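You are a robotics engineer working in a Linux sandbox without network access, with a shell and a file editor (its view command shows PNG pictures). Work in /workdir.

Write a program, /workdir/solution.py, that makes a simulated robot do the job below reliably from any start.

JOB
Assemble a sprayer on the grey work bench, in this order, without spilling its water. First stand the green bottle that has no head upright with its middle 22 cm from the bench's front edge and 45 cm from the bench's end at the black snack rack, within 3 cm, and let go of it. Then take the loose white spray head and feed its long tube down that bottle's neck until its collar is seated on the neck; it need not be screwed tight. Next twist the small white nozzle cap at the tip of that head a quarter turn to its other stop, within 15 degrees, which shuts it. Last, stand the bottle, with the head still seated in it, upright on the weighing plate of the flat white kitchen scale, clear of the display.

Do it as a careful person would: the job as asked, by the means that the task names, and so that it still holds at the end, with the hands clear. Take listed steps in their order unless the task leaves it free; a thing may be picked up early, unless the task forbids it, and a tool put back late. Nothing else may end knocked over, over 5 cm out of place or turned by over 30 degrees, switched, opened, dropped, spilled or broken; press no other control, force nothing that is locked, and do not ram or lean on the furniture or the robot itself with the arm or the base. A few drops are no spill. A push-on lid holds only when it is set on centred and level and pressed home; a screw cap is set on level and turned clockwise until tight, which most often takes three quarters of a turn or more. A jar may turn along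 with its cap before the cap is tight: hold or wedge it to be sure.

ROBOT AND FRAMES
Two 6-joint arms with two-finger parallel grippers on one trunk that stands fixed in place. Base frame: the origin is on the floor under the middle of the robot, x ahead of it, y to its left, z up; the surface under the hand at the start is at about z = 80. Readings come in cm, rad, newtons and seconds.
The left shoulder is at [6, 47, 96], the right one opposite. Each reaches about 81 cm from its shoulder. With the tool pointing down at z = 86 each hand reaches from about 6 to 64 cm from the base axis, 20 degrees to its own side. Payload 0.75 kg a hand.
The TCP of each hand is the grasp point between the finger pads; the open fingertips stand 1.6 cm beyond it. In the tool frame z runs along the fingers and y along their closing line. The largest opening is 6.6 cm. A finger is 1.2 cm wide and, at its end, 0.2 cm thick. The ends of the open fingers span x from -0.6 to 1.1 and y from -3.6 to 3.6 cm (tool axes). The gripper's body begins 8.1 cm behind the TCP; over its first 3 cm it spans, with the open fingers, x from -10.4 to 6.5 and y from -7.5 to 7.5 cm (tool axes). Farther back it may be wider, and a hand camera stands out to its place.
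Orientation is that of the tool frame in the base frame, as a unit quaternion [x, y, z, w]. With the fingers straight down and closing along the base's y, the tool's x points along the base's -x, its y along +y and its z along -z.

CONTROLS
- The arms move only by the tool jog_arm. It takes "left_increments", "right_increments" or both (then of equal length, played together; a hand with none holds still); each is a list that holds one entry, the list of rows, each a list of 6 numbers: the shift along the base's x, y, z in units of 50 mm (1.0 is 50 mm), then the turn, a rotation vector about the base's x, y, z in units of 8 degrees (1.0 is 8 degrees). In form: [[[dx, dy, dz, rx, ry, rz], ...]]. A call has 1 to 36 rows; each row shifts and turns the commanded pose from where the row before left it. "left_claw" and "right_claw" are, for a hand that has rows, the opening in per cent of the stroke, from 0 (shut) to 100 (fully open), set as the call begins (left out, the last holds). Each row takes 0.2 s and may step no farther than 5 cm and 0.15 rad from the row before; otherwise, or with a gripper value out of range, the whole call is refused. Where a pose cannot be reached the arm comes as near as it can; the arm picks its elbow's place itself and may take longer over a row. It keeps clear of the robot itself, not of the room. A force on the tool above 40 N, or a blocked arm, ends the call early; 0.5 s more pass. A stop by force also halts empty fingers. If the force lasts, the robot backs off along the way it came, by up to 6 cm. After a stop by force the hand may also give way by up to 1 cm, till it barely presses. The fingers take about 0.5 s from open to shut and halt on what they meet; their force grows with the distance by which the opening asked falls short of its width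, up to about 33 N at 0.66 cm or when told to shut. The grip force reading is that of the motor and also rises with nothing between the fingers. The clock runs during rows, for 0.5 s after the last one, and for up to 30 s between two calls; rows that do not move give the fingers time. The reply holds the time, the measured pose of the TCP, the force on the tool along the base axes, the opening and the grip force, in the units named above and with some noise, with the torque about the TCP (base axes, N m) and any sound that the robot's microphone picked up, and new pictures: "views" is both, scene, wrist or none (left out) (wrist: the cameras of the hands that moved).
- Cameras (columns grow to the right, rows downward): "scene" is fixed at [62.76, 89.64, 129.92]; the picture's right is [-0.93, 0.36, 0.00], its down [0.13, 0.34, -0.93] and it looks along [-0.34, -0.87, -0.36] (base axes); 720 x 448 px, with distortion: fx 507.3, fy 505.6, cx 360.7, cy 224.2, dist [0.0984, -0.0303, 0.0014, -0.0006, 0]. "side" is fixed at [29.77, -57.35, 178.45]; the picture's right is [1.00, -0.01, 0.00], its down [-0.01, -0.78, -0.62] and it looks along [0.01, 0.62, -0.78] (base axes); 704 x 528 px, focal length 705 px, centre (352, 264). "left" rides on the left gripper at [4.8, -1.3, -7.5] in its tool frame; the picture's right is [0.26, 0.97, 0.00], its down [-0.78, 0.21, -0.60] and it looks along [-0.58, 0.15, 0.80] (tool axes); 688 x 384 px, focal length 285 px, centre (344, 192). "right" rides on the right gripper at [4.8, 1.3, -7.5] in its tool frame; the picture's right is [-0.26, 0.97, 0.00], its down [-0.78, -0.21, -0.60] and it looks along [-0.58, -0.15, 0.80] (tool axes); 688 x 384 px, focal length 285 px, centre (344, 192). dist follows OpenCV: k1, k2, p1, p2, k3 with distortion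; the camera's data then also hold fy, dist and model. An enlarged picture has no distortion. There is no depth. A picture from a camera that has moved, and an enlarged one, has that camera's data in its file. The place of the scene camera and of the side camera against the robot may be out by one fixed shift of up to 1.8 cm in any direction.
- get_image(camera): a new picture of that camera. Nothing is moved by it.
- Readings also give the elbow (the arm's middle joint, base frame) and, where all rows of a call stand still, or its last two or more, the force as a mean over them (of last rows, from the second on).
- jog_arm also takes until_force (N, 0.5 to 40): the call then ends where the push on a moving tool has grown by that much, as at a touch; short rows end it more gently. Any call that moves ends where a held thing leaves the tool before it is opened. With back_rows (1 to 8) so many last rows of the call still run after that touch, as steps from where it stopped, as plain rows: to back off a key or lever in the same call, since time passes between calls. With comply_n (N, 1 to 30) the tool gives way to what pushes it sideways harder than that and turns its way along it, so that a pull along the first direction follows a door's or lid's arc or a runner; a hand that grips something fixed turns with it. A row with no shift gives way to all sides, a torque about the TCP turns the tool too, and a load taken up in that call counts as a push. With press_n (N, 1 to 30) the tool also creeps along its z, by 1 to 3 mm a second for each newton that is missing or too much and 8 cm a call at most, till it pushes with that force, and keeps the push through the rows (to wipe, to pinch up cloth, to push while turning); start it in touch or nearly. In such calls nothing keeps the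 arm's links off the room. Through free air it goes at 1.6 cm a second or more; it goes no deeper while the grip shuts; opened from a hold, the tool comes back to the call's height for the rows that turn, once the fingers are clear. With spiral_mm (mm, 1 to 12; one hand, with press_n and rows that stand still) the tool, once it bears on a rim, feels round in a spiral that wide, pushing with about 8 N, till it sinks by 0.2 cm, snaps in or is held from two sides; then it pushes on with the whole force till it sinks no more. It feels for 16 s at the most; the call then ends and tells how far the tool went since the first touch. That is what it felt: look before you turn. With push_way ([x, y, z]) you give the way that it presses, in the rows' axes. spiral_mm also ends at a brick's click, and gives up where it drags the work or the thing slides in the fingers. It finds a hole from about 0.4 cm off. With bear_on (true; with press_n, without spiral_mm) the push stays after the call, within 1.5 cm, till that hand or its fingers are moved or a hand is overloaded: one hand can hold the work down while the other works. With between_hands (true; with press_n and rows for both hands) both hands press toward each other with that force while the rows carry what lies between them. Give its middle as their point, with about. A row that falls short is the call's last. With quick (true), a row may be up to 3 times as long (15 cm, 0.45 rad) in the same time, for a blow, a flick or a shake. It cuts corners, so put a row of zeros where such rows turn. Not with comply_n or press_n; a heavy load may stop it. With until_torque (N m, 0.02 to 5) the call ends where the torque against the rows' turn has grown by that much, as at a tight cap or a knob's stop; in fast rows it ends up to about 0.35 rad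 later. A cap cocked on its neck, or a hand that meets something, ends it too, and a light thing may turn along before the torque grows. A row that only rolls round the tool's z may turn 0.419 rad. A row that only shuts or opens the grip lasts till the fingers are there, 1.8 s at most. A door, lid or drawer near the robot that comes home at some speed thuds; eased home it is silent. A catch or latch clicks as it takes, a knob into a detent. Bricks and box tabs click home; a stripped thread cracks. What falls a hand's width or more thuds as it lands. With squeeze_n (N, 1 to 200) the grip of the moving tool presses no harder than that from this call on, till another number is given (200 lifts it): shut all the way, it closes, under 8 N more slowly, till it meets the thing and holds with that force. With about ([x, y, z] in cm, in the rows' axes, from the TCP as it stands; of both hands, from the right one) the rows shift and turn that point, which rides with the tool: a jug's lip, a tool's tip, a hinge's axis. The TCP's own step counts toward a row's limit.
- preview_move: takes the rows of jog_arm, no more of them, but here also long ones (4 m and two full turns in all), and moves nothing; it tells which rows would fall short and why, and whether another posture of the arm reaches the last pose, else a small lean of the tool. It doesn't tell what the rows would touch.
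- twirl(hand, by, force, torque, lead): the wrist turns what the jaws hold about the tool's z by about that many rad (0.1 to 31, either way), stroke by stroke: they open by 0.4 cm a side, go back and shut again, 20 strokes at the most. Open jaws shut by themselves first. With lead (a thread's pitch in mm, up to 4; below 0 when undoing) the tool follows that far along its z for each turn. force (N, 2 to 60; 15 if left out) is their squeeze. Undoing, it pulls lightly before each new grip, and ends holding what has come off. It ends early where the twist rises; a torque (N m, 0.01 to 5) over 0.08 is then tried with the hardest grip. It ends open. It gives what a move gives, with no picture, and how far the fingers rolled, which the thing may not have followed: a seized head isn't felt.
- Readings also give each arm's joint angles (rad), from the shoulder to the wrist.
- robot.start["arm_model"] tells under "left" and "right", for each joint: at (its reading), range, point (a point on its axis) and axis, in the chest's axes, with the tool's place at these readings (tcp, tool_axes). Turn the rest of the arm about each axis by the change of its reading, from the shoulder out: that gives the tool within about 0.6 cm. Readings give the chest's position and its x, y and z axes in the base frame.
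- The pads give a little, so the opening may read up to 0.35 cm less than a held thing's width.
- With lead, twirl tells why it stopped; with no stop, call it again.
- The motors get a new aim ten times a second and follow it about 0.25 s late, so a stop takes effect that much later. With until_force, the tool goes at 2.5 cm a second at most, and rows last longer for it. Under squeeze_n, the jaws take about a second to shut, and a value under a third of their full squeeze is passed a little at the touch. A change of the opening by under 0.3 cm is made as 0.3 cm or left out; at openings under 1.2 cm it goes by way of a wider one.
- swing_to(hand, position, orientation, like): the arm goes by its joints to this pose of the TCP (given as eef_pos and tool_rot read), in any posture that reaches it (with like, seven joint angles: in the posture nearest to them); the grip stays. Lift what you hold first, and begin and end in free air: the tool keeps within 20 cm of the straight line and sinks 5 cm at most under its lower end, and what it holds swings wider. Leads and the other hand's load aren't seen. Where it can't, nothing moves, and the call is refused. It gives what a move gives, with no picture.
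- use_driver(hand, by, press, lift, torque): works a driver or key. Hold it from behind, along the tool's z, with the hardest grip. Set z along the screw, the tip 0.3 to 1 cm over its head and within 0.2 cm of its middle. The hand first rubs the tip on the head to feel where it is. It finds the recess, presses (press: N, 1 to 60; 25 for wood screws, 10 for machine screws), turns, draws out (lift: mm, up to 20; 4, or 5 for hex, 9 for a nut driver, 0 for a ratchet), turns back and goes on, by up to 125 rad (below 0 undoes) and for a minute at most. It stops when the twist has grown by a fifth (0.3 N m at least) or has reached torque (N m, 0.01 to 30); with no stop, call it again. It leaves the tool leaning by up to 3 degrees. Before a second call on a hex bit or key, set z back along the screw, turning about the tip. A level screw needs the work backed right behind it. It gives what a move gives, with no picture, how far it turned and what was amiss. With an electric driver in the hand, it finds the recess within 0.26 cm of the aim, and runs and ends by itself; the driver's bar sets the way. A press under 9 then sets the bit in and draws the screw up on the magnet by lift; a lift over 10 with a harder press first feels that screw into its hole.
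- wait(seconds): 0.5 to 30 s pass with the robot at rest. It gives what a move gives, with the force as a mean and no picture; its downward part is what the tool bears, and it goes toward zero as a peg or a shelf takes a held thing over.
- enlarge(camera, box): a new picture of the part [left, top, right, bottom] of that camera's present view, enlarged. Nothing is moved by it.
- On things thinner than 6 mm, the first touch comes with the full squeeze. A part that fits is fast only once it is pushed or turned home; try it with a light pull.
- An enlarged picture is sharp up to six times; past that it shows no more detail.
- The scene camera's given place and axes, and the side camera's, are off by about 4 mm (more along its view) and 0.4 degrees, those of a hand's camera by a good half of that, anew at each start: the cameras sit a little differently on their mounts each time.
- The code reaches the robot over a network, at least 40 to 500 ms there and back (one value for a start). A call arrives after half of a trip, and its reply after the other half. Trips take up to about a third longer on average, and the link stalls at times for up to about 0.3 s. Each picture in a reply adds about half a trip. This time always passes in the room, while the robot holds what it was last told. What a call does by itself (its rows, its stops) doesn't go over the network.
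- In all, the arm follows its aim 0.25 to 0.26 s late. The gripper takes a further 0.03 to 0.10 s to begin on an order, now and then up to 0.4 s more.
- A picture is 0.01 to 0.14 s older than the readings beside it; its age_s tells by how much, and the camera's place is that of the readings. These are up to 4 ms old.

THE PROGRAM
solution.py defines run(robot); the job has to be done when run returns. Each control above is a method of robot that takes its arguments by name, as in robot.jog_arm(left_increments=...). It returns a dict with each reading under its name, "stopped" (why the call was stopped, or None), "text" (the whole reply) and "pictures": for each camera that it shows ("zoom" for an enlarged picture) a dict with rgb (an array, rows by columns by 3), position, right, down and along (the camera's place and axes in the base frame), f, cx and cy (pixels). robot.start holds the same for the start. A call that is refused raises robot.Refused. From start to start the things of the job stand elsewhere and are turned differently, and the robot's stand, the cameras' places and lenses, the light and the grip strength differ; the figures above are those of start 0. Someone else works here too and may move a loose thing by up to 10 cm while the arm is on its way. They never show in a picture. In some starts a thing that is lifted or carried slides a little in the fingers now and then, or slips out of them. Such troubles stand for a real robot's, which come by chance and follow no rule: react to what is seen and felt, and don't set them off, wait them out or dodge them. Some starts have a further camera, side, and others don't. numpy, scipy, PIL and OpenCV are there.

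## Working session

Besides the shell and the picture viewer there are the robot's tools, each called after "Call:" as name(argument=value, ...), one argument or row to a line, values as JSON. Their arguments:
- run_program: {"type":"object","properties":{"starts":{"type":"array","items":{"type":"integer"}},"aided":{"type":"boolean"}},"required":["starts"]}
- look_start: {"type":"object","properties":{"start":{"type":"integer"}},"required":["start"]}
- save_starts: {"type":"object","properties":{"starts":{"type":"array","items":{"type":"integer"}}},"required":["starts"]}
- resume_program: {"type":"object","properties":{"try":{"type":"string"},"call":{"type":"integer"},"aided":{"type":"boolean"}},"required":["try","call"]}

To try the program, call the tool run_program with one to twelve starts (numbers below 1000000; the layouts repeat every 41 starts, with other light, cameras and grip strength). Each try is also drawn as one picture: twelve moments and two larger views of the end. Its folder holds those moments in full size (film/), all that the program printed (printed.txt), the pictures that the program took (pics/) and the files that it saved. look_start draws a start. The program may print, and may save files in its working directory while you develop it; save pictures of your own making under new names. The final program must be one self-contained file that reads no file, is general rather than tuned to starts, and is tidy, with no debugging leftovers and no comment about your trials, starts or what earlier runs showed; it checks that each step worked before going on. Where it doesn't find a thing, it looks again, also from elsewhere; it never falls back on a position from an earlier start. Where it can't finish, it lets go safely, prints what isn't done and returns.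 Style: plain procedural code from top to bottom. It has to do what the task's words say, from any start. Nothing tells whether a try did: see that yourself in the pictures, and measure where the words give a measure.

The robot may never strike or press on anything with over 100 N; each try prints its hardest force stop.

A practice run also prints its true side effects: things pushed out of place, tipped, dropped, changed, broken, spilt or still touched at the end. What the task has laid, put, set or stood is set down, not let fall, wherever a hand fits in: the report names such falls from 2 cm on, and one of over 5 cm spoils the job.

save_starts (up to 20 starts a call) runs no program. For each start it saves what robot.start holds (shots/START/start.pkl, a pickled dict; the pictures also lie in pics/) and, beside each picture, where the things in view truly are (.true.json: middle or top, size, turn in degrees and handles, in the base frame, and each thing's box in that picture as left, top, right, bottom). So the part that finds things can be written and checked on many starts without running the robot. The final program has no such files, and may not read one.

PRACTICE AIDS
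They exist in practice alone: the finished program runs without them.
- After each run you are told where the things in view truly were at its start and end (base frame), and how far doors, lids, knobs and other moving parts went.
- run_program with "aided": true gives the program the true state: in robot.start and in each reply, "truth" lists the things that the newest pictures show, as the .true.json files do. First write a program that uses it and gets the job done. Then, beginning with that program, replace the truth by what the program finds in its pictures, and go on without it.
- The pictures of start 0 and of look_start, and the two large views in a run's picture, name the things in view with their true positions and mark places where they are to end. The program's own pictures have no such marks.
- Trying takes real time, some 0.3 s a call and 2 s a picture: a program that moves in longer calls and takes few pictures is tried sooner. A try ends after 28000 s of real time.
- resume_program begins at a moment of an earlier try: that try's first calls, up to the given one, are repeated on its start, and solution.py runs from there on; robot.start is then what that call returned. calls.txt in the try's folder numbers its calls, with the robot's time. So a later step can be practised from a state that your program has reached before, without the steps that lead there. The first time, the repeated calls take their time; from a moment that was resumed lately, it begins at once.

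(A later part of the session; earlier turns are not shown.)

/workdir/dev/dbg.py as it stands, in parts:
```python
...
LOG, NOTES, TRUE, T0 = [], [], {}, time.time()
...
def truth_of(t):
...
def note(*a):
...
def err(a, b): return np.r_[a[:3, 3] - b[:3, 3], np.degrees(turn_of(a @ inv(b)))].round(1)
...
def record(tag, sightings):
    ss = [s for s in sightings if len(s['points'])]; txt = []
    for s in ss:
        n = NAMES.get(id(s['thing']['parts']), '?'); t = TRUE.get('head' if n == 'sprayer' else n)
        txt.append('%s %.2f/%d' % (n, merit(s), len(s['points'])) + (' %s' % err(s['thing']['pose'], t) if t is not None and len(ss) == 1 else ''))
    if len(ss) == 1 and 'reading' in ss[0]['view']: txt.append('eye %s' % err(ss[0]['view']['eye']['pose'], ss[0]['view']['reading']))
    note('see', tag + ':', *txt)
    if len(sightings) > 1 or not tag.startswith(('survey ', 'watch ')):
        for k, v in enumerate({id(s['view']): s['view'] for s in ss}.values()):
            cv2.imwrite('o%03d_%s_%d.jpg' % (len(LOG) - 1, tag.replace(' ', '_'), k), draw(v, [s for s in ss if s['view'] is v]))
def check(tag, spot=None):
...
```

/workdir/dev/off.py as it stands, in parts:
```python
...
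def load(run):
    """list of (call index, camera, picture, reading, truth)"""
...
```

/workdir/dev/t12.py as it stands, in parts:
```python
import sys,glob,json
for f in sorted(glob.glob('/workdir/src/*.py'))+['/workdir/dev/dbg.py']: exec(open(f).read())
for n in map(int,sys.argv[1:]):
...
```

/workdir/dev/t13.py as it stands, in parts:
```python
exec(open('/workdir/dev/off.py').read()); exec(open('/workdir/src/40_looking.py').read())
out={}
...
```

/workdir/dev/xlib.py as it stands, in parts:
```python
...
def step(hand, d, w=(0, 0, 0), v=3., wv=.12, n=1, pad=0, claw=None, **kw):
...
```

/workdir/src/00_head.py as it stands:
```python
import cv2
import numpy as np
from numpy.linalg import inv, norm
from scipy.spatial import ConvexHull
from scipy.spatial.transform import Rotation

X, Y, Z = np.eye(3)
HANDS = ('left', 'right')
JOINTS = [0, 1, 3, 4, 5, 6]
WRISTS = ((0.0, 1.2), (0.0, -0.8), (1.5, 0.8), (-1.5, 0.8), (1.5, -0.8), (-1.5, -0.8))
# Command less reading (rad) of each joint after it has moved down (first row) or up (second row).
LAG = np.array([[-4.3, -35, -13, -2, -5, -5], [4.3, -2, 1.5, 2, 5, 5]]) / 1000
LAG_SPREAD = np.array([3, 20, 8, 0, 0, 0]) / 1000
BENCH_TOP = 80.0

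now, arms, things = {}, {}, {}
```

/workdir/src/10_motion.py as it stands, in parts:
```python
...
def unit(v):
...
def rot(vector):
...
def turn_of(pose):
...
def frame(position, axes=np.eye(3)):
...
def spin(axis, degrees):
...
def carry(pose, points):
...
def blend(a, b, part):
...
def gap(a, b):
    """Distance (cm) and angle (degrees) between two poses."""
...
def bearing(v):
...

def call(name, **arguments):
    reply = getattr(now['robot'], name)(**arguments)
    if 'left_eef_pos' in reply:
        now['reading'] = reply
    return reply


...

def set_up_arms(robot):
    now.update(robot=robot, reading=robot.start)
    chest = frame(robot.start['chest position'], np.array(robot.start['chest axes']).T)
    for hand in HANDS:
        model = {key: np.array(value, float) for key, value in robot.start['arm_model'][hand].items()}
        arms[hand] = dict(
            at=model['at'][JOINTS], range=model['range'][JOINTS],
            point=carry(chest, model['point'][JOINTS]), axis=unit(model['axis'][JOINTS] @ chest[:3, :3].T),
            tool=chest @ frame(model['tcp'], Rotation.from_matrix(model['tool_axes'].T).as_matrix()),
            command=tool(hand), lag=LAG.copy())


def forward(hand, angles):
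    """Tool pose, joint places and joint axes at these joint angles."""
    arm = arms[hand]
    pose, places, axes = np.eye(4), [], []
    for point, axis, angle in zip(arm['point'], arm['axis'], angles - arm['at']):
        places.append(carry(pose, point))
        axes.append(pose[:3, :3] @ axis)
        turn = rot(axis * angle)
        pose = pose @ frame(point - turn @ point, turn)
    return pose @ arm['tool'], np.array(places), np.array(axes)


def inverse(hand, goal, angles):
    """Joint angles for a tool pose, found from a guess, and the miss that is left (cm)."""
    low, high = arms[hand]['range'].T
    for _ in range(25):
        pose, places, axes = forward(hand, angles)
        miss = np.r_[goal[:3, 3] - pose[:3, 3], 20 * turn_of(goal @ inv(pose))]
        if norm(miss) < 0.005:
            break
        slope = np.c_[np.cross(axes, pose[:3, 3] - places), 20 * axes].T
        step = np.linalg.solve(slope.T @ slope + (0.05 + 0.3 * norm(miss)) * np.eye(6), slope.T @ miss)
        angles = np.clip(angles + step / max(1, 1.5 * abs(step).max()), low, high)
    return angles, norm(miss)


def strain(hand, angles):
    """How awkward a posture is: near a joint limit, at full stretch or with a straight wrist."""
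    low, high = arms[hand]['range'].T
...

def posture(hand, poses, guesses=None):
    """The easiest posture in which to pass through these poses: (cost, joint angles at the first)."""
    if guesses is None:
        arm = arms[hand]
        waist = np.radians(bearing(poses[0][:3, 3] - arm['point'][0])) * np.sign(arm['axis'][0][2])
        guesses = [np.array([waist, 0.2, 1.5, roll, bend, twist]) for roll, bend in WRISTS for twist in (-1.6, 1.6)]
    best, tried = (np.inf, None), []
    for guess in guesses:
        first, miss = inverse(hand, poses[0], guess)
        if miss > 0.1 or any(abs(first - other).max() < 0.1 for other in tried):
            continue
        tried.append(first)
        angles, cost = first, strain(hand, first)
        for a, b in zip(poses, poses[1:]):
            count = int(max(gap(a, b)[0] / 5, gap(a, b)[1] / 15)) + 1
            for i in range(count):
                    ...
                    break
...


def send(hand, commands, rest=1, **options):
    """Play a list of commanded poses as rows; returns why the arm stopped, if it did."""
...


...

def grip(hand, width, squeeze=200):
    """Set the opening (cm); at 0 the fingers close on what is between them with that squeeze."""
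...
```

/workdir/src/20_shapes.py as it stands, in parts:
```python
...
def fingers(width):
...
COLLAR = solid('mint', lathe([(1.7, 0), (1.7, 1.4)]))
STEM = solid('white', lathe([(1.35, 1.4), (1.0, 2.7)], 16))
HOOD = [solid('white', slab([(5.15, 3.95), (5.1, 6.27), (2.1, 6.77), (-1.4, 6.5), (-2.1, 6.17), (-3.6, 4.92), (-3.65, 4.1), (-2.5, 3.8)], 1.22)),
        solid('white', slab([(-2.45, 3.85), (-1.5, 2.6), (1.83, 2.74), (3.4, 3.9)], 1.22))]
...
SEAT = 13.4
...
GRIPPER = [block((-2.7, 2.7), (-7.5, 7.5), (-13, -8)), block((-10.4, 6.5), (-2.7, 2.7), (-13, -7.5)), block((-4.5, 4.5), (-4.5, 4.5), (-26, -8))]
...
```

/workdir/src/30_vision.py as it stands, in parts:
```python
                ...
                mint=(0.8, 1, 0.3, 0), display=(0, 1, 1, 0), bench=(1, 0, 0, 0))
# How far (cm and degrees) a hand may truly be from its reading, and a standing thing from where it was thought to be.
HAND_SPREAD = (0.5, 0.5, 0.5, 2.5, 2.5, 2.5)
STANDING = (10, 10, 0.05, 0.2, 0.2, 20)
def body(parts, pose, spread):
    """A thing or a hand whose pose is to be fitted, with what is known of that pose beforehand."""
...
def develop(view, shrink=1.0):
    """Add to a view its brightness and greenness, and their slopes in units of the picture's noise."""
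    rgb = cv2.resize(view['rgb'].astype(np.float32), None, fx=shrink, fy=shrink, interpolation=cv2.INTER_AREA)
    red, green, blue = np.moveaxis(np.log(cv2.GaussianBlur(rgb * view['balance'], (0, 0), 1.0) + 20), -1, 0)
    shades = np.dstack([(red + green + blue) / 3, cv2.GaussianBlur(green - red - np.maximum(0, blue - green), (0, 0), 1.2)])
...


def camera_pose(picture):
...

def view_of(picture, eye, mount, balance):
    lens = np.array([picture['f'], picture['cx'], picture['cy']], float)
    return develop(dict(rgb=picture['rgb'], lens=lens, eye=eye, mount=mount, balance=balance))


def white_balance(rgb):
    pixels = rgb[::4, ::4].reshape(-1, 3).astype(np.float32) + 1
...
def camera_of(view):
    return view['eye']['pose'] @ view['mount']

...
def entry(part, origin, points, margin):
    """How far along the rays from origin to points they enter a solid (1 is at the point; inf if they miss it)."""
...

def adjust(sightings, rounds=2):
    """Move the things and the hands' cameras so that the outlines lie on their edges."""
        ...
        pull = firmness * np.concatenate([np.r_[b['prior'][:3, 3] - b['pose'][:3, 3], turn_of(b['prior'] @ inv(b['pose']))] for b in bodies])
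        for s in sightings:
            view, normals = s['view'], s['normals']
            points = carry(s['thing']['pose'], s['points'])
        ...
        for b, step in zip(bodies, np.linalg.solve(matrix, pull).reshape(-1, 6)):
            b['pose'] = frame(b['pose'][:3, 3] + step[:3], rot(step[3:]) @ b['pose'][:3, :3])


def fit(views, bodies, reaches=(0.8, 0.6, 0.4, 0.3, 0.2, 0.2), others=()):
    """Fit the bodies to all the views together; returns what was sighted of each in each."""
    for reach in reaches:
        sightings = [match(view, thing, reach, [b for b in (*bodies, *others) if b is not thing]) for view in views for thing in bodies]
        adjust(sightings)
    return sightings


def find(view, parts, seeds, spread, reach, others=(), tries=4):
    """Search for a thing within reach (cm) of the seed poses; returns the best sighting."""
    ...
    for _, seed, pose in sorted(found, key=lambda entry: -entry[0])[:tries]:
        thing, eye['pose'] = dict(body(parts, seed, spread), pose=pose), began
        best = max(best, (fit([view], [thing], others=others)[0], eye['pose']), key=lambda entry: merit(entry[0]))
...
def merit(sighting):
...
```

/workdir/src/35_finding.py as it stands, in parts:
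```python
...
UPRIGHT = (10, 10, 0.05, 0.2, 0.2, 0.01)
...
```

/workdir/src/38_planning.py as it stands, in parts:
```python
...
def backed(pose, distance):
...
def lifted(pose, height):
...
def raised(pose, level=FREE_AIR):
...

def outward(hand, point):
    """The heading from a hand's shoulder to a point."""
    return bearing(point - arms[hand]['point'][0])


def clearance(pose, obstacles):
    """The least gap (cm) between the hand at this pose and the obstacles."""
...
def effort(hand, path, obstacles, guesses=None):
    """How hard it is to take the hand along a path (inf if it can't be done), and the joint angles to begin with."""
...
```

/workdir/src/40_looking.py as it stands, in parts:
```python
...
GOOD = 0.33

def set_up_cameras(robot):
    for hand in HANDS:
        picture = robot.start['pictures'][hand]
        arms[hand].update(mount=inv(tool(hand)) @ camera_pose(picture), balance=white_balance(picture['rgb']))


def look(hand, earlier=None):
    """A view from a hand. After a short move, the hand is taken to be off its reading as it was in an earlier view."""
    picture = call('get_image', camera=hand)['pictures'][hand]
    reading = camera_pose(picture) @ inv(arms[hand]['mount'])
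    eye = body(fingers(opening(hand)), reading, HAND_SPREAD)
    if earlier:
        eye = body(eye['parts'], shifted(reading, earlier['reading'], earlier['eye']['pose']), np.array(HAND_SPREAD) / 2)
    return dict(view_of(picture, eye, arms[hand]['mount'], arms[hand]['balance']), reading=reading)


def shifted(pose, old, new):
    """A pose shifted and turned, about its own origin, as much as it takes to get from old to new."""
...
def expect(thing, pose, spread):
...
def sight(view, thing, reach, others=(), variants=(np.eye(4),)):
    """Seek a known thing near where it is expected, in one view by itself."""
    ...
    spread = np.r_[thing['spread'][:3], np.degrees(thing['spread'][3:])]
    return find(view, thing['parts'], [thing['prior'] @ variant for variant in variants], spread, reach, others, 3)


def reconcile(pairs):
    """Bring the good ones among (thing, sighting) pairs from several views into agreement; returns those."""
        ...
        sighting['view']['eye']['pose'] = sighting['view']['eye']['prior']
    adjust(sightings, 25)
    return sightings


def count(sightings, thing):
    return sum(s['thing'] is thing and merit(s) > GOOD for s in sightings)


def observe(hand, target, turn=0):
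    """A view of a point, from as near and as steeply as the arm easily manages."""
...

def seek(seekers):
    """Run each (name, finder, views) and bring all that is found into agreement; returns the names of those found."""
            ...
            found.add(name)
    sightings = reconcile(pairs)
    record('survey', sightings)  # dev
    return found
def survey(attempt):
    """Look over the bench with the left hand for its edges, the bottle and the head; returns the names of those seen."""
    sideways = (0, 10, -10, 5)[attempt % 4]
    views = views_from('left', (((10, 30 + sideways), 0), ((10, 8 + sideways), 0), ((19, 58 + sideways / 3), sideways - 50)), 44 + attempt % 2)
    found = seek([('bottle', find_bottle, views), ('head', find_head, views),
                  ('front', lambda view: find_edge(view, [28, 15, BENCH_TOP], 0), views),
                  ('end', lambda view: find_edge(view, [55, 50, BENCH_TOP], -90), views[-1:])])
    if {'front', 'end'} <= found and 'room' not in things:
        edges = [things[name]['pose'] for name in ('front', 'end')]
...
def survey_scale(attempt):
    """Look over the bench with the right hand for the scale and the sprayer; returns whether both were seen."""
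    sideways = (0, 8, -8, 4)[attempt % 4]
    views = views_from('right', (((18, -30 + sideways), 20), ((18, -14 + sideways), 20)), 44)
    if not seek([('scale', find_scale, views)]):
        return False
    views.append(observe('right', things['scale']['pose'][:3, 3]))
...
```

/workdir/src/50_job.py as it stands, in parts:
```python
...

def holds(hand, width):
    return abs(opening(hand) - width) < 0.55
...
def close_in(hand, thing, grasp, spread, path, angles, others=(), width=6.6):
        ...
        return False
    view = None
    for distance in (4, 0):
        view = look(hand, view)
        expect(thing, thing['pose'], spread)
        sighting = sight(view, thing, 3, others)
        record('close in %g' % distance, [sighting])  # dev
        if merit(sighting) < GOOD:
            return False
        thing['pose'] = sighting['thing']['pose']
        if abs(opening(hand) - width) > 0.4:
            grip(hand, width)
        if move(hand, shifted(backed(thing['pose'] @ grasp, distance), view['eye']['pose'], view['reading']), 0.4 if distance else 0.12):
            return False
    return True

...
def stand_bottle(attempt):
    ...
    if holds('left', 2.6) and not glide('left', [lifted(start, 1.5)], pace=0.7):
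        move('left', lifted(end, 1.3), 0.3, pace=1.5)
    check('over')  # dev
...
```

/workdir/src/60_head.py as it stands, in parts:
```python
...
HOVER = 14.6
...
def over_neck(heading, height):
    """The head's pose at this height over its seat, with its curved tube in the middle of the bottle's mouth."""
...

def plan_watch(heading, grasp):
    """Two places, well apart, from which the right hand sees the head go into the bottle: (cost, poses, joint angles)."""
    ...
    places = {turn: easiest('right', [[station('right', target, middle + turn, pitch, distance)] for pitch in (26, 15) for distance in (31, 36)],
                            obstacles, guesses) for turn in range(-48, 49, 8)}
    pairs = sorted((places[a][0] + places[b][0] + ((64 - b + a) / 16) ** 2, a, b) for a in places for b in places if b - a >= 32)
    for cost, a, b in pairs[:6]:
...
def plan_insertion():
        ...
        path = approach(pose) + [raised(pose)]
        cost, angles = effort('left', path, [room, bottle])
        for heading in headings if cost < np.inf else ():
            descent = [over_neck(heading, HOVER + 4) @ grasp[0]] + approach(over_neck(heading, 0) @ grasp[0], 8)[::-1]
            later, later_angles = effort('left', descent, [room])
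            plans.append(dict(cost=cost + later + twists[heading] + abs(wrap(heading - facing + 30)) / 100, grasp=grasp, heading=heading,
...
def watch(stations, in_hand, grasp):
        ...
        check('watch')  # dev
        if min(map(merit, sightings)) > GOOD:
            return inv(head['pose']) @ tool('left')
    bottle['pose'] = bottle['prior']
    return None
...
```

```bash
cd /workdir && cp -r src src_v15 && python3 - <<'EOF'
import re
def sub(path, old, new, n=1):
    s=open(path).read(); assert s.count(old)>=1, (path, old); open(path,'w').write(s.replace(old,new) if n==0 else s.replace(old,new,n))
p='src/00_head.py'
sub(p,"WRISTS = ((0.0, 1.2), (0.0, -0.8), (1.5, 0.8), (-1.5, 0.8), (1.5, -0.8), (-1.5, -0.8))",
"""# Roll and bend of the wrist from which postures are sought; the first three are bent the way that the arms start.
WRISTS = ((0.0, 1.2), (1.5, 0.8), (-1.5, 0.8), (0.0, -0.8), (1.5, -0.8), (-1.5, -0.8))
# How far (rad) each joint's true angle may be from its reading. These offsets are learnt from the hands' pictures.
OFFSET_SPREAD = np.radians([1.3, 1.3, 1.8, 3.5, 2.5, 2.2])""")
p='src/10_motion.py'
s=open(p).read()
a=s.index("def call(name"); b=s.index("def inverse(")
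s=s[:a]+'''def set_up_arms(robot):
    now['robot'] = robot
    chest = frame(robot.start['chest position'], np.array(robot.start['chest axes']).T)
    for hand in HANDS:
        model = {key: np.array(value, float) for key, value in robot.start['arm_model'][hand].items()}
        arms[hand] = dict(
            at=model['at'][JOINTS], range=model['range'][JOINTS],
            point=carry(chest, model['point'][JOINTS]), axis=unit(model['axis'][JOINTS] @ chest[:3, :3].T),
            tool=chest @ frame(model['tcp'], Rotation.from_matrix(model['tool_axes'].T).as_matrix()), lag=LAG.copy())
        take_readings(hand, robot.start)
        forget_offsets(hand)
        arms[hand]['command'] = arms[hand]['read']


def forget_offsets(hand):
    arms[hand].update(offset=np.zeros(6), doubt=np.diag(OFFSET_SPREAD ** 2))


def take_readings(hand, reply):
    pose = frame(reply[hand + '_eef_pos'], Rotation.from_quat(reply[hand + '_tool_rot']).as_matrix())
    arms[hand].update(read=inverse(hand, pose, np.array(reply[hand + '_joint angles'])[JOINTS])[0], width=reply[hand + '_gripper_width'])
    now['reading'] = reply  # dev


def call(name, **arguments):
    reply = getattr(now['robot'], name)(**arguments)
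    for hand in HANDS:
        if hand + '_eef_pos' in reply:
            take_readings(hand, reply)
    return reply


def joints(hand):
    return arms[hand]['read'] + arms[hand]['offset']


def tool(hand):
    return forward(hand, joints(hand))[0]


def opening(hand):
    return arms[hand]['width']


def forward(hand, angles):
    """Tool pose, joint places and joint axes at these joint angles."""
    arm = arms[hand]
    pose, places, axes = np.eye(4), [], []
    for point, axis, angle in zip(arm['point'], arm['axis'], angles - arm['at']):
        places.append(carry(pose, point))
        axes.append(pose[:3, :3] @ axis)
        turn = rot(axis * angle)
        pose = pose @ frame(point - turn @ point, turn)
    return pose @ arm['tool'], np.array(places), np.array(axes)


def levers(hand, point):
    """How far a point that rides with the tool moves (cm) and turns (rad) for a radian of each joint."""
    _, places, axes = forward(hand, joints(hand))
    return np.c_[np.cross(axes, point - places), axes].T


'''+s[b:]
a=s.index("def posture("); b=s.index("    best, tried = ")
s=s[:a]+'''def guesses_for(hand, pose, wrists=WRISTS):
    waist = np.radians(outward(hand, pose[:3, 3])) * np.sign(arms[hand]['axis'][0][2])
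    return [np.array([waist, 0.2, 1.5, roll, bend, twist]) for roll, bend in wrists for twist in (-1.6, 1.6)]


def outward(hand, point):
    """The heading from a hand's shoulder to a point."""
    return bearing(point - arms[hand]['point'][0])


def posture(hand, poses, guesses=None):
    """The easiest posture in which to pass through these poses: (cost, joint angles at the first)."""
'''+s[b:]
s=s.replace("    for guess in guesses:\n","    for guess in guesses or guesses_for(hand, poses[0]):\n")
a=s.index("def send("); b=s.index("def grip(")
s=s[:a]+'''def send(hand, postures, rest=1, **options):
    """Command a list of joint angles, as rows; returns why the arm stopped, if it did."""
    arm = arms[hand]
    rows = []
    for angles in postures:
        old, arm['command'] = forward(hand, arm['command'])[0], angles - arm['offset']
        new = forward(hand, arm['command'])[0]
        shift, turn = new[:3, 3] - old[:3, 3], turn_of(new @ inv(old))
        count = int(max(norm(shift) / 4.5, norm(turn) / 0.14)) + 1
        rows += [list(np.r_[shift / 5, turn / np.radians(8)] / count)] * count
    rows += [[0.0] * 6] * rest
    for i in range(0, len(rows), 36):
        reply = call('jog_arm', **{hand + '_increments': [rows[i:i + 36]]}, **options)
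        stopped = reply['stopped'] or next((key for key in reply if 'out of reach' in key), None)
        if stopped:
            note('stopped', hand, stopped)  # dev
            arm['command'] = arm['read']
            return stopped
    return None


def glide(hand, goals, pace=2.0, turn_pace=6.0, free=True):
    """Go straight through the goals, each joint led by the lag that its friction causes."""
    arm = arms[hand]
    pose, angles, began = tool(hand), joints(hand), joints(hand)
    lead = arm['command'] - arm['read']
    lead[3:] = np.clip(lead[3:], -0.01, 0.01)
    way, driven, postures = np.zeros(6, int), np.zeros(6, bool), []
    for goal in goals:
        count = int(max(gap(pose, goal)[0] / pace, gap(pose, goal)[1] / turn_pace)) + 1
        for i in range(count):
            angles, miss = inverse(hand, blend(pose, goal, (i + 1) / count), angles)
            moving = abs(angles - began) > 0.0012
            way[moving], driven[moving] = (angles > began)[moving], True
            lead[moving] = arm['lag'][way, range(6)][moving]
            began = np.where(moving, angles, began)
            postures.append(angles + lead)
        pose = goal
    stopped = send(hand, postures) or ('out of reach' if miss > 1 else None)
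    if free and not stopped:
        for j in np.flatnonzero(driven[:3]):
            arm['lag'][way[j], j] = np.clip((arm['command'] - arm['read'])[j], *(LAG[way[j], j] + LAG_SPREAD[j] * np.array([-1, 1])))
    return stopped


def nudge(hand, steps):
    """Turn single joints by small steps (rad). The others are eased to the middle of their friction, so that they stay."""
    arm = arms[hand]
    lead, (low, high) = arm['command'] - arm['read'], arm['lag']
    lead = np.where(steps > 0, np.maximum(lead, high), np.where(steps < 0, np.minimum(lead, low), (low + high) / 2))
    return send(hand, [joints(hand) + lead + part * steps for part in np.linspace(0, 1, int(abs(steps).max() / 0.006) + 2)])


def rise(hand, height):
    """Go up or down a little by the shoulder alone, which keeps the tool's place over the bench."""
    return nudge(hand, np.eye(6)[1] * height / levers(hand, tool(hand)[:3, 3])[2, 1])


def creep(hand, offset, place, sideways, upward):
    """Bring a point of the tool to within so many cm of a place, in small steps that leave out the stiff shoulder if they can."""
    for _ in range(8):
        point = carry(tool(hand), offset)
        miss, lever = place - point, levers(hand, point)[:3, :3]
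        note('creep', miss)  # dev
        if norm(miss[:2]) < sideways and abs(miss[2]) < upward:
            break
        steps = np.insert(np.linalg.lstsq(lever[:2, ::2], miss[:2], rcond=None)[0], 1, 0)
        if abs(miss - lever @ steps)[2] > upward:
            steps = np.linalg.lstsq(lever, miss, rcond=None)[0]
        steps[abs(steps) * norm(lever, axis=0) < sideways / 2] = 0
        stopped = nudge(hand, np.r_[np.clip(steps, -0.06, 0.06), 0, 0, 0])
        if stopped:
            return stopped
    return None


def move(hand, goal, sideways=0.3, upward=0.4, pace=2.0):
    """Go straight to a pose and correct until the tool is close enough to it."""
    return glide(hand, [goal], pace) or creep(hand, np.zeros(3), goal[:3, 3], sideways, upward)


def swing(hand, goal, angles=None):
    """Go to a pose by the joints, through free air; returns whether the arm got there."""
    if angles is None:
        angles = posture(hand, [goal])[1]
    if angles is None:
        return False
    arm, start = arms[hand], joints(hand)
    if abs(angles - start).max() < 0.1:
        return not glide(hand, [goal])
    command = angles - arm['offset']
    pose = forward(hand, command)[0]
    try:
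        reply = call('swing_to', hand=hand, position=list(pose[:3, 3]),
                     orientation=list(Rotation.from_matrix(pose[:3, :3]).as_quat()), like=list(np.insert(command, 2, 0.0)))
        arm['command'] = arm['read'] if reply['stopped'] else inverse(hand, pose, arm['read'])[0]
    except now['robot'].Refused:
        note('swing refused', hand, start, angles, sys.exc_info()[1])  # dev
        if start[4] * angles[4] > 0:
            level = min(goal[2, 3], tool(hand)[2, 3])
            glide(hand, [raised(forward(hand, start + part * (angles - start))[0], level) for part in np.linspace(0.1, 1, 10)], 3, 7.5)
    return gap(tool(hand), goal)[0] < 4


'''+s[b:]
open(p,'w').write(s)

p='src/38_planning.py'
sub(p,'''def outward(hand, point):
    """The heading from a hand's shoulder to a point."""
    return bearing(point - arms[hand]['point'][0])


''','')

p='src/30_vision.py'
sub(p,'''# How far (cm and degrees) a hand may truly be from its reading, and a standing thing from where it was thought to be.
HAND_SPREAD = (0.5, 0.5, 0.5, 2.5, 2.5, 2.5)''','''# How far (cm and degrees) a hand may be from where its joints put it, and a standing thing from where it was thought to be.
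HAND_SPREAD = (0.35, 0.35, 0.35, 0.6, 0.6, 0.6)''')
s=open(p).read()
a=s.index("def adjust("); b=s.index("        for s in sightings:\n            view, normals")
s=s[:a]+'''def adjust(sightings, rounds=2, learn=False):
    """Move the things and one hand's cameras so that the outlines lie on their edges; with learn, keep what that tells of its joints."""
    sightings = [s for s in sightings if s['weights'].sum() > 0]
    if not sightings:
        return
    arm = arms[sightings[0]['view']['hand']]
    bodies = list({id(b): b for s in sightings for b in (s['thing'], s['view']['eye'])}.values())
    slot = {id(b): slice(6 * i, 6 * i + 6) for i, b in enumerate(bodies)}
    sway = np.vstack([b.get('levers', np.zeros((6, 6))) for b in bodies])
    doubt = sway @ arm['doubt'] @ sway.T + np.diag(np.concatenate([b['spread'] for b in bodies]) ** 2)
    for _ in range(rounds):
        matrix = inv(doubt)
        pull = -matrix @ strays(bodies)
'''+s[b:]
s=s.replace('''            b['pose'] = frame(b['pose'][:3, 3] + step[:3], rot(step[3:]) @ b['pose'][:3, :3])
''','''            b['pose'] = frame(b['pose'][:3, 3] + step[:3], rot(step[3:]) @ b['pose'][:3, :3])
    if learn:
        gain = arm['doubt'] @ sway.T @ inv(doubt)
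        arm['offset'] = arm['offset'] + gain @ strays(bodies)
        arm['doubt'] = arm['doubt'] - gain @ (doubt - inv(matrix)) @ gain.T + np.diag(OFFSET_SPREAD / 8) ** 2
        note('learnt', sightings[0]['view']['hand'], np.degrees(arm['offset']), np.degrees(np.diag(arm['doubt']) ** .5))  # dev


def strays(bodies):
    return np.concatenate([np.r_[b['pose'][:3, 3] - b['prior'][:3, 3], turn_of(b['pose'] @ inv(b['prior']))] for b in bodies])
''')
s=s.replace('''def view_of(picture, eye, mount, balance):
    lens = np.array([picture['f'], picture['cx'], picture['cy']], float)
    return develop(dict(rgb=picture['rgb'], lens=lens, eye=eye, mount=mount, balance=balance))


''','')
s=s.replace("rgb * view['balance']","rgb * arms[view['hand']]['balance']").replace("view['eye']['pose'] @ view['mount']","view['eye']['pose'] @ arms[view['hand']]['mount']")
s=s.replace("def find(view, parts, seeds, spread, reach, others=(), tries=4):","def find(view, parts, seeds, spread, reach, others=(), tries=4, prior=None):")
s=s.replace("dict(body(parts, seed, spread), pose=pose), began","dict(body(parts, seed if prior is None else prior, spread), pose=pose), began")
open(p,'w').write(s)

p='src/40_looking.py'
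s=open(p).read()
a=s.index("def set_up_cameras"); b=s.index("def shifted(")
s=s[:a]+'''def set_up_cameras(robot):
    for hand in HANDS:
        picture = robot.start['pictures'][hand]
        arms[hand].update(mount=inv(tool(hand)) @ camera_pose(picture), balance=white_balance(picture['rgb']))


def look(hand):
    picture = call('get_image', camera=hand)['pictures'][hand]
    arm = arms[hand]
    arm['read'] = inverse(hand, camera_pose(picture) @ inv(arm['mount']), arm['read'])[0]
    eye = dict(body(fingers(opening(hand)), tool(hand), HAND_SPREAD), levers=levers(hand, tool(hand)[:3, 3]))
    return develop(dict(hand=hand, eye=eye, rgb=picture['rgb'], lens=np.array([picture['f'], picture['cx'], picture['cy']], float)))


'''+s[b:]
s=s.replace('''    return find(view, thing['parts'], [thing['prior'] @ variant for variant in variants], spread, reach, others, 3)''',
'''    return find(view, thing['parts'], [thing['prior'] @ variant for variant in variants], spread, reach, others, 3, thing['prior'])''')
s=s.replace('''def reconcile(pairs):''','''def reconcile(pairs, learn=False):''').replace("    adjust(sightings, 25)\n","    adjust(sightings, 25, learn)\n")
s=s.replace('''def count(sightings, thing):
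    return sum(s['thing'] is thing and merit(s) > GOOD for s in sightings)


''','')
s=s.replace("def seek(seekers):","def seek(seekers, learn=True):").replace("    sightings = reconcile(pairs)\n    record('survey'","    sightings = reconcile(pairs, learn)\n    record('survey'")
s=s.replace("    if not seek([('scale', find_scale, views)]):","    if not seek([('scale', find_scale, views)], False):")
s=s.replace("""    sideways = (0, 10, -10, 5)[attempt % 4]
""","""    sideways = (0, 10, -10, 5)[attempt % 4]
    if attempt:
        forget_offsets('left')
""")
s=s.replace("""    sideways = (0, 8, -8, 4)[attempt % 4]
""","""    sideways = (0, 8, -8, 4)[attempt % 4]
    if attempt:
        forget_offsets('right')
""")
s=s.replace("    if {'front', 'end'} <= found and 'room' not in things:","    if {'front', 'end'} <= found:")
open(p,'w').write(s)

p='src/50_job.py'
sub(p,'''    view = None
    for distance in (4, 0):
        view = look(hand, view)
        expect(thing, thing['pose'], spread)
        sighting = sight(view, thing, 3, others)
        record('close in %g' % distance, [sighting])  # dev
        if merit(sighting) < GOOD:
            return False
        thing['pose'] = sighting['thing']['pose']
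        if abs(opening(hand) - width) > 0.4:
            grip(hand, width)
        if move(hand, shifted(backed(thing['pose'] @ grasp, distance), view['eye']['pose'], view['reading']), 0.4 if distance else 0.12):
            return False
''','''    for distance, sideways, upward in ((4, 0.4, 0.6), (0, 0.15, 0.25)):
        view = look(hand)
        expect(thing, thing['pose'], spread)
        sighting = sight(view, thing, 3, others, LEANS)
        record('close in %g' % distance, [sighting])  # dev
        if not reconcile([(thing, sighting)], True):
            return False
        if abs(opening(hand) - width) > 0.4:
            grip(hand, width)
        if move(hand, shifted(backed(thing['pose'] @ grasp, distance), view['eye']['pose'], tool(hand)), sideways, upward):
            return False
''')
sub(p,'''def holds(hand, width):''','''LEANS = [spin(X, a) @ spin(Y, b) for a in (-4, 0, 4) for b in (-4, 0, 4)]


def holds(hand, width):''')
sub(p,"0.3, pace=1.5)","pace=1.5)")
EOF
grep -n "move(\|creep(\|look(\|'command'\|'reading'" src/[5-9]*.py
```

```text
src/50_job.py:28:        view = look(hand)
src/50_job.py:36:        if move(hand, shifted(backed(thing['pose'] @ grasp, distance), view['eye']['pose'], tool(hand)), sideways, upward):
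src/50_job.py:71:        move('left', lifted(end, 1.3), pace=1.5)
src/50_job.py:79:    sighting = sight(look('left'), bottle, 4)
src/60_head.py:94:    laid = holds('left', 3.3) and not glide('left', path[3:5]) and not move('left', lifted(path[5], 1.5), 0.4)
src/60_head.py:112:        views.append(look('right'))
src/60_head.py:140:            move('left', over_neck(heading, 2) @ in_hand, 0.3, pace=1.2)
src/60_head.py:145:        move('left', over_neck(heading, 9.5 if lined_up else HOVER) @ in_hand, 0.15, pace=1.2)
src/60_head.py:168:            move('left', over_neck(heading, 1.9) @ in_hand, 0.3, pace=1)
src/60_head.py:169:        creep('left', inv(in_hand)[:3, 3], things['bottle']['pose'][:3, 3] + (SEAT + 1.6) * Z + shift, (0.035, 0.4, 0.035))
src/60_head.py:185:    move('left', lifted(pose, 1.5), 0.4)
src/60_head.py:209:                and not move('left', over_neck(plan['heading'], HOVER + 1) @ grasp, 0.5)):
src/70_finish.py:39:    view = look('left', earlier)  # dev
src/70_finish.py:62:                send('left', [arms['left']['command'] @ spin(Z, part)])  # dev
src/70_finish.py:130:            move('right', lifted(end, 1.3), 0.4, pace=1.5)
```

```bash
cd /workdir && python3 - <<'EOF'
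def sub(path, old, new, n=1):
    s=open(path).read(); assert s.count(old)>=1, (path, old); open(path,'w').write(s.replace(old,new) if n==0 else s.replace(old,new,n))
p='src/60_head.py'
sub(p,'''def plan_watch(heading, grasp):''','''def hidden(station_pose, heading, grasp):
    """The share of the head that the left hand's body hides from the right hand's camera while the tube goes in."""
    camera = (station_pose @ arms['right']['mount'])[:3, 3]
    points = carry(inv(grasp), np.vstack([part['points'] for part in (COLLAR, STEM, *HOOD)]))
    origins = [carry(inv(over_neck(heading, height) @ grasp), camera) for height in (1, HOVER)]
    return np.mean([np.min([entry(part, origin, points, 1.0) for part in GRIPPER], axis=0) < 1 for origin in origins])


def plan_watch(heading, grasp):''')
sub(p,'''    pairs = sorted((places[a][0] + places[b][0] + ((64 - b + a) / 16) ** 2, a, b) for a in places for b in places if b - a >= 32)''',
'''    costs = {turn: cost + 30 * hidden(path[0], heading, grasp) for turn, (cost, path, _) in places.items()}
    pairs = sorted((costs[a] + costs[b] + ((64 - b + a) / 16) ** 2, a, b) for a in places for b in places if b - a >= 32)''')
sub(p,"for turn in range(-48, 49, 8)}","for turn in range(-48, 57, 8)}")
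sub(p,"later, later_angles = effort('left', descent, [room])","later, later_angles = effort('left', descent, [room], guesses_for('left', descent[0], WRISTS[:3]))")
sub(p,"cost, angles = effort('left', path, [room, bottle])","cost, angles = effort('left', path, [room, bottle], guesses_for('left', path[0], WRISTS[:3]))")
sub(p,"lifted(path[5], 1.5), 0.4)","lifted(path[5], 1.5))")
sub(p,"over_neck(heading, 2) @ in_hand, 0.3, pace=1.2)","over_neck(heading, 2) @ in_hand, pace=1.2)")
sub(p,"@ in_hand, 0.15, pace=1.2)","@ in_hand, 0.15, 0.5, 1.2)")
sub(p,"over_neck(heading, 1.9) @ in_hand, 0.3, pace=1)","over_neck(heading, 1.9) @ in_hand, pace=1)")
sub(p,"(SEAT + 1.6) * Z + shift, (0.035, 0.4, 0.035))","(SEAT + 1.7) * Z + shift, 0.05, 0.45)")
sub(p,"lifted(pose, 1.5), 0.4)","lifted(pose, 1.5))")
sub(p,"@ grasp, 0.5)):","@ grasp, 0.6, 0.8)):")
sub(p,'''        if min(map(merit, sightings)) > GOOD:
''','''        if min(map(merit, sightings)) > GOOD:
            adjust(sightings, learn=True)
''')
p='src/70_finish.py'
sub(p,"lifted(end, 1.3), 0.4, pace=1.5)","lifted(end, 1.3), pace=1.5)")
sub(p,"look('left', earlier)","look('left')")
sub(p,"send('left', [arms['left']['command'] @ spin(Z, part)])","glide('left', [tool('left') @ spin(Z, part)], free=False)")
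p='dev/dbg.py'
sub(p,"if len(ss) == 1 and 'reading' in ss[0]['view']: txt.append('eye %s' % err(ss[0]['view']['eye']['pose'], ss[0]['view']['reading']))","if len(ss) == 1: txt.append('eye %s' % err(ss[0]['view']['eye']['pose'], ss[0]['view']['eye']['prior']))")
EOF
cat > dev/replay.py <<'EOF'
"""exec this: loads the current source and lets its functions run on a recorded try."""
import sys,glob,json,os,tempfile
for f in sorted(glob.glob('/workdir/src/*.py'))+['/workdir/dev/dbg.py']: exec(open(f).read())
sys.path.insert(0,'/workdir/dev')
from mont import mont
os.makedirs('/tmp/rep',exist_ok=True); os.chdir('/tmp/rep')
P={}
def open_run(run):
    P['L']=pickle.load(open(f'/workdir/runs/{run}/log.pkl','rb')); P['i']=0
    class R: start=P['L'][0][2]
    things.clear(); TRUE.clear(); NOTES.clear(); set_up_arms(R); set_up_cameras(R)
    if 'truth' in R.start: TRUE.update(truth_of(R.start['truth']),fresh=set())
def goto(i):
    """take the readings up to call i"""
    while P['i']<i:
        P['i']+=1; n,k,r=P['L'][P['i']]
        if 'left_eef_pos' in r:
            for h in HANDS: take_readings(h,r)
        if 'truth' in r:
            t=truth_of(r['truth']); TRUE.update(t); TRUE['fresh']=set(t)
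    LOG[:]=[0]*(P['i']+1)
def call(name,**kw):
    if name not in ('get_image','enlarge'): return {'stopped':None}
    i=next(i for i in range(P['i']+1,len(P['L'])) if P['L'][i][0]==name and P['L'][i][1]['camera']==kw['camera'])
    goto(i); return P['L'][i][2]
def glide(*a,**k): return None
def swing(*a,**k): return True
def show(*skip):
    for n in NOTES:
        if not any(s in n for s in skip): print(n[:230])
    NOTES.clear()
def pics(hand): return [i for i,(n,k,r) in enumerate(P['L']) if n=='get_image' and k['camera']==hand]
EOF
cat > dev/t15.py <<'EOF'
exec(open('/workdir/dev/replay.py').read())
for run in sys.argv[1:]:
    open_run(run); print(run, pics('left')[:12])
    survey(0); check('spot',now['spot']); note('bottle',err(things['bottle']['pose'],TRUE['bottle']),'head',err(things['head']['pose'],TRUE['head']))
    for k in range(2):
        view=look('left'); b=things['bottle']; expect(b,b['pose'],UPRIGHT); s=sight(view,b,3,(),LEANS); record('close',[s]); reconcile([(b,s)],True)
        note('bottle',err(b['pose'],TRUE['bottle']))
        if view['eye']['pose'][2,3]>110: break
    show('see survey ')
EOF
python3 dev/t15.py 015_start4 015_start2 015_start22 012_start3
```

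```text
015_start4 [3, 5, 7, 10, 14, 16, 18, 21, 23, 32, 37, 39]
[7 t=8 r=21] learnt left [ 0.64  0.26 -0.43 -5.39  0.61 -0.47] [1.11 0.62 0.84 0.62 0.73 0.81]
[7 t=8 r=21] see survey: bottle 0.67/126 bottle 0.68/122 head 0.58/183 head 0.67/210 head 0.72/210 edge 0.49/62 edge 0.73/132 edge 0.74/150 edge 0.47/62
[7 t=8 r=21] check spot w 6.60 6.60 F [ 8.  3. 11.] [ 9.  5. 10.] TRUE bottle [58.1 11.1 80. ] tilt 0 spot err [0.05 0.57 0.  ] bottle-spot [14.1  5.1  0. ]
[7 t=8 r=21] bottle [-0.1  1.   0.  -0.  -0.   0. ] head [-0.3  0.6  0.4 -0.3  0.8  0.2]
[10 t=35 r=21] see close: bottle 0.63/88 [ 0.4  1.7  0.  -0.   0.   0. ] eye [-0.1 -0.1 -0.5  0.5  0.2 -0.4]
[10 t=35 r=21] learnt left [ 0.7   0.47 -0.27 -5.42  0.34 -0.69] [1.07 0.6  0.8  0.72 0.67 0.68]
[10 t=35 r=21] bottle [ 0.4  1.7  0.  -0.   0.   0. ]
[14 t=42 r=22] see close:
[14 t=42 r=22] bottle [ 0.4  1.7  0.  -0.   0.   0. ]
015_start2 [3, 5, 7, 10, 15, 31, 36, 39, 44, 46, 48, 51]
[7 t=9 r=42] learnt left [ 0.45  0.16  0.19 -2.23 -1.56 -0.51] [1.1  0.62 0.87 0.6  0.77 0.72]
[7 t=9 r=42] see survey: bottle 0.60/125 bottle 0.62/129 bottle 0.65/135 head 0.42/148 head 0.54/166 head 0.67/173 edge 0.61/120 edge 0.64/111 edge 0.71/149 edge 0.39/64
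[7 t=9 r=42] check spot w 6.60 6.60 F [ 9.  3. 11.] [9. 5. 8.] TRUE bottle [61.6  6.9 80. ] tilt 0 spot err [0.73 0.13 0.  ] bottle-spot [12.6  5.9  0. ]
[7 t=9 r=42] bottle [ 0.8  0.2  0.   0.1 -0.   0. ] head [ 0.5  0.1  0.1  0.2 -0.1  0.3]
[10 t=35 r=42] see close: bottle 0.58/98 [-0.2  0.3  0.   0.1 -0.   0. ] eye [-0.1 -0.1  0.2 -0.3  0.  -0.1]
[10 t=35 r=42] learnt left [ 0.55  0.04  0.2  -2.2  -1.52 -0.42] [1.07 0.6  0.79 0.71 0.65 0.62]
[10 t=35 r=42] bottle [-0.2  0.4  0.   0.1 -0.   0. ]
[15 t=41 r=43] see close: bottle 0.62/109 [0.  0.3 0.  0.1 0.  0. ] eye [ 0.  -0.1  0.1  0.  -0.7 -0. ]
[15 t=41 r=43] learnt left [ 0.61  0.18 -0.07 -2.39 -1.28 -0.45] [1.04 0.57 0.77 0.78 0.65 0.61]
[15 t=41 r=43] bottle [0.  0.3 0.  0.1 0.  0. ]
015_start22 [3, 5, 7, 10, 12, 28, 33, 36, 210, 212, 214, 216]
[7 t=8 r=63] learnt left [ 0.08 -0.16  0.92 -0.14 -2.43 -1.82] [1.11 0.75 0.99 0.62 0.81 0.73]
[7 t=8 r=63] see survey: bottle 0.35/129 bottle 0.42/130 bottle 0.44/134 head 0.46/129 head 0.54/230 head 0.55/166 edge 0.62/74 edge 0.69/150 edge 0.70/115 edge 0.60/91
[7 t=8 r=63] check spot w 6.60 6.60 F [ 9.  4. 11.] [10.  5. 11.] TRUE bottle [69.1 15.3 80. ] tilt 0 spot err [ 0.65 -0.01  0.  ] bottle-spot [15.1  4.3  0. ]
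[7 t=8 r=63] bottle [ 1.  -0.5 -0.  -0.  -0.   0. ] head [ 0.7 -0.5  0.2 -0.4 -2.8 -0.1]
[10 t=35 r=63] see close: bottle 0.46/117 [-0.3 -0.  -0.   0.   0.   0. ] eye [ 0.1 -0.   0.5 -0.4 -0.8  0.3]
[10 t=35 r=63] learnt left [ 0.11 -0.2   0.5  -0.2  -1.96 -1.7 ] [1.08 0.71 0.92 0.72 0.7  0.63]
[10 t=35 r=63] bottle [-0.3  0.  -0.   0.   0.   0. ]
[12 t=36 r=63] see close: bottle 0.49/108 [-0.2  0.1 -0.   0.   0.   0. ] eye [ 0.1  0.1  0.  -0.2 -0.3  0.2]
[12 t=36 r=63] learnt left [ 0.05 -0.1   0.3  -0.21 -1.8  -1.63] [1.05 0.65 0.87 0.78 0.7  0.62]
[12 t=36 r=63] bottle [-0.2  0.1 -0.   0.   0.   0. ]
012_start3 [3, 5, 7, 10, 12, 21, 26, 28]
[7 t=9 r=84] learnt left [-0.04 -0.36  0.6   2.28 -1.68 -0.7 ] [1.09 0.6  0.82 0.6  0.72 0.72]
[7 t=9 r=84] see survey: bottle 0.61/130 bottle 0.63/126 bottle 0.65/129 head 0.63/188 head 0.68/219 head 0.72/208 edge 0.65/72 edge 0.66/92 edge 0.74/113 edge 0.45/75
[7 t=9 r=84] check spot w 6.60 6.60 F [ 8.  3. 11.] [ 9.  6. 10.] TRUE bottle [61.  10.2 80. ] tilt 0 spot err [-0.04 -0.96  0.  ] bottle-spot [12.   4.2  0. ]
[7 t=9 r=84] bottle [-0.  -1.   0.   0.1 -0.   0. ] head [ 0.1 -0.9  0.2  0.   1.  -0.4]
[10 t=33 r=84] see close: bottle 0.60/105 [-0.8 -0.6  0.   0.  -0.   0. ] eye [-0.  -0.  -0.1  0.2  0.  -0.1]
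[10 t=33 r=84] learnt left [-0.04 -0.34  0.64  2.24 -1.72 -0.81] [1.06 0.57 0.79 0.69 0.7  0.64]
[10 t=33 r=84] bottle [-0.8 -0.6  0.   0.  -0.   0. ]
[12 t=34 r=84] see close: bottle 0.57/97 [-0.8 -0.5  0.   0.  -0.   0. ] eye [-0.   0.  -0.  -0.1  0.2  0.1]
[12 t=34 r=85] learnt left [-0.08 -0.36  0.71  2.34 -1.76 -0.8 ] [1.04 0.55 0.78 0.75 0.73 0.64]
[12 t=34 r=85] bottle [-0.8 -0.5  0.   0.  -0.   0. ]
```

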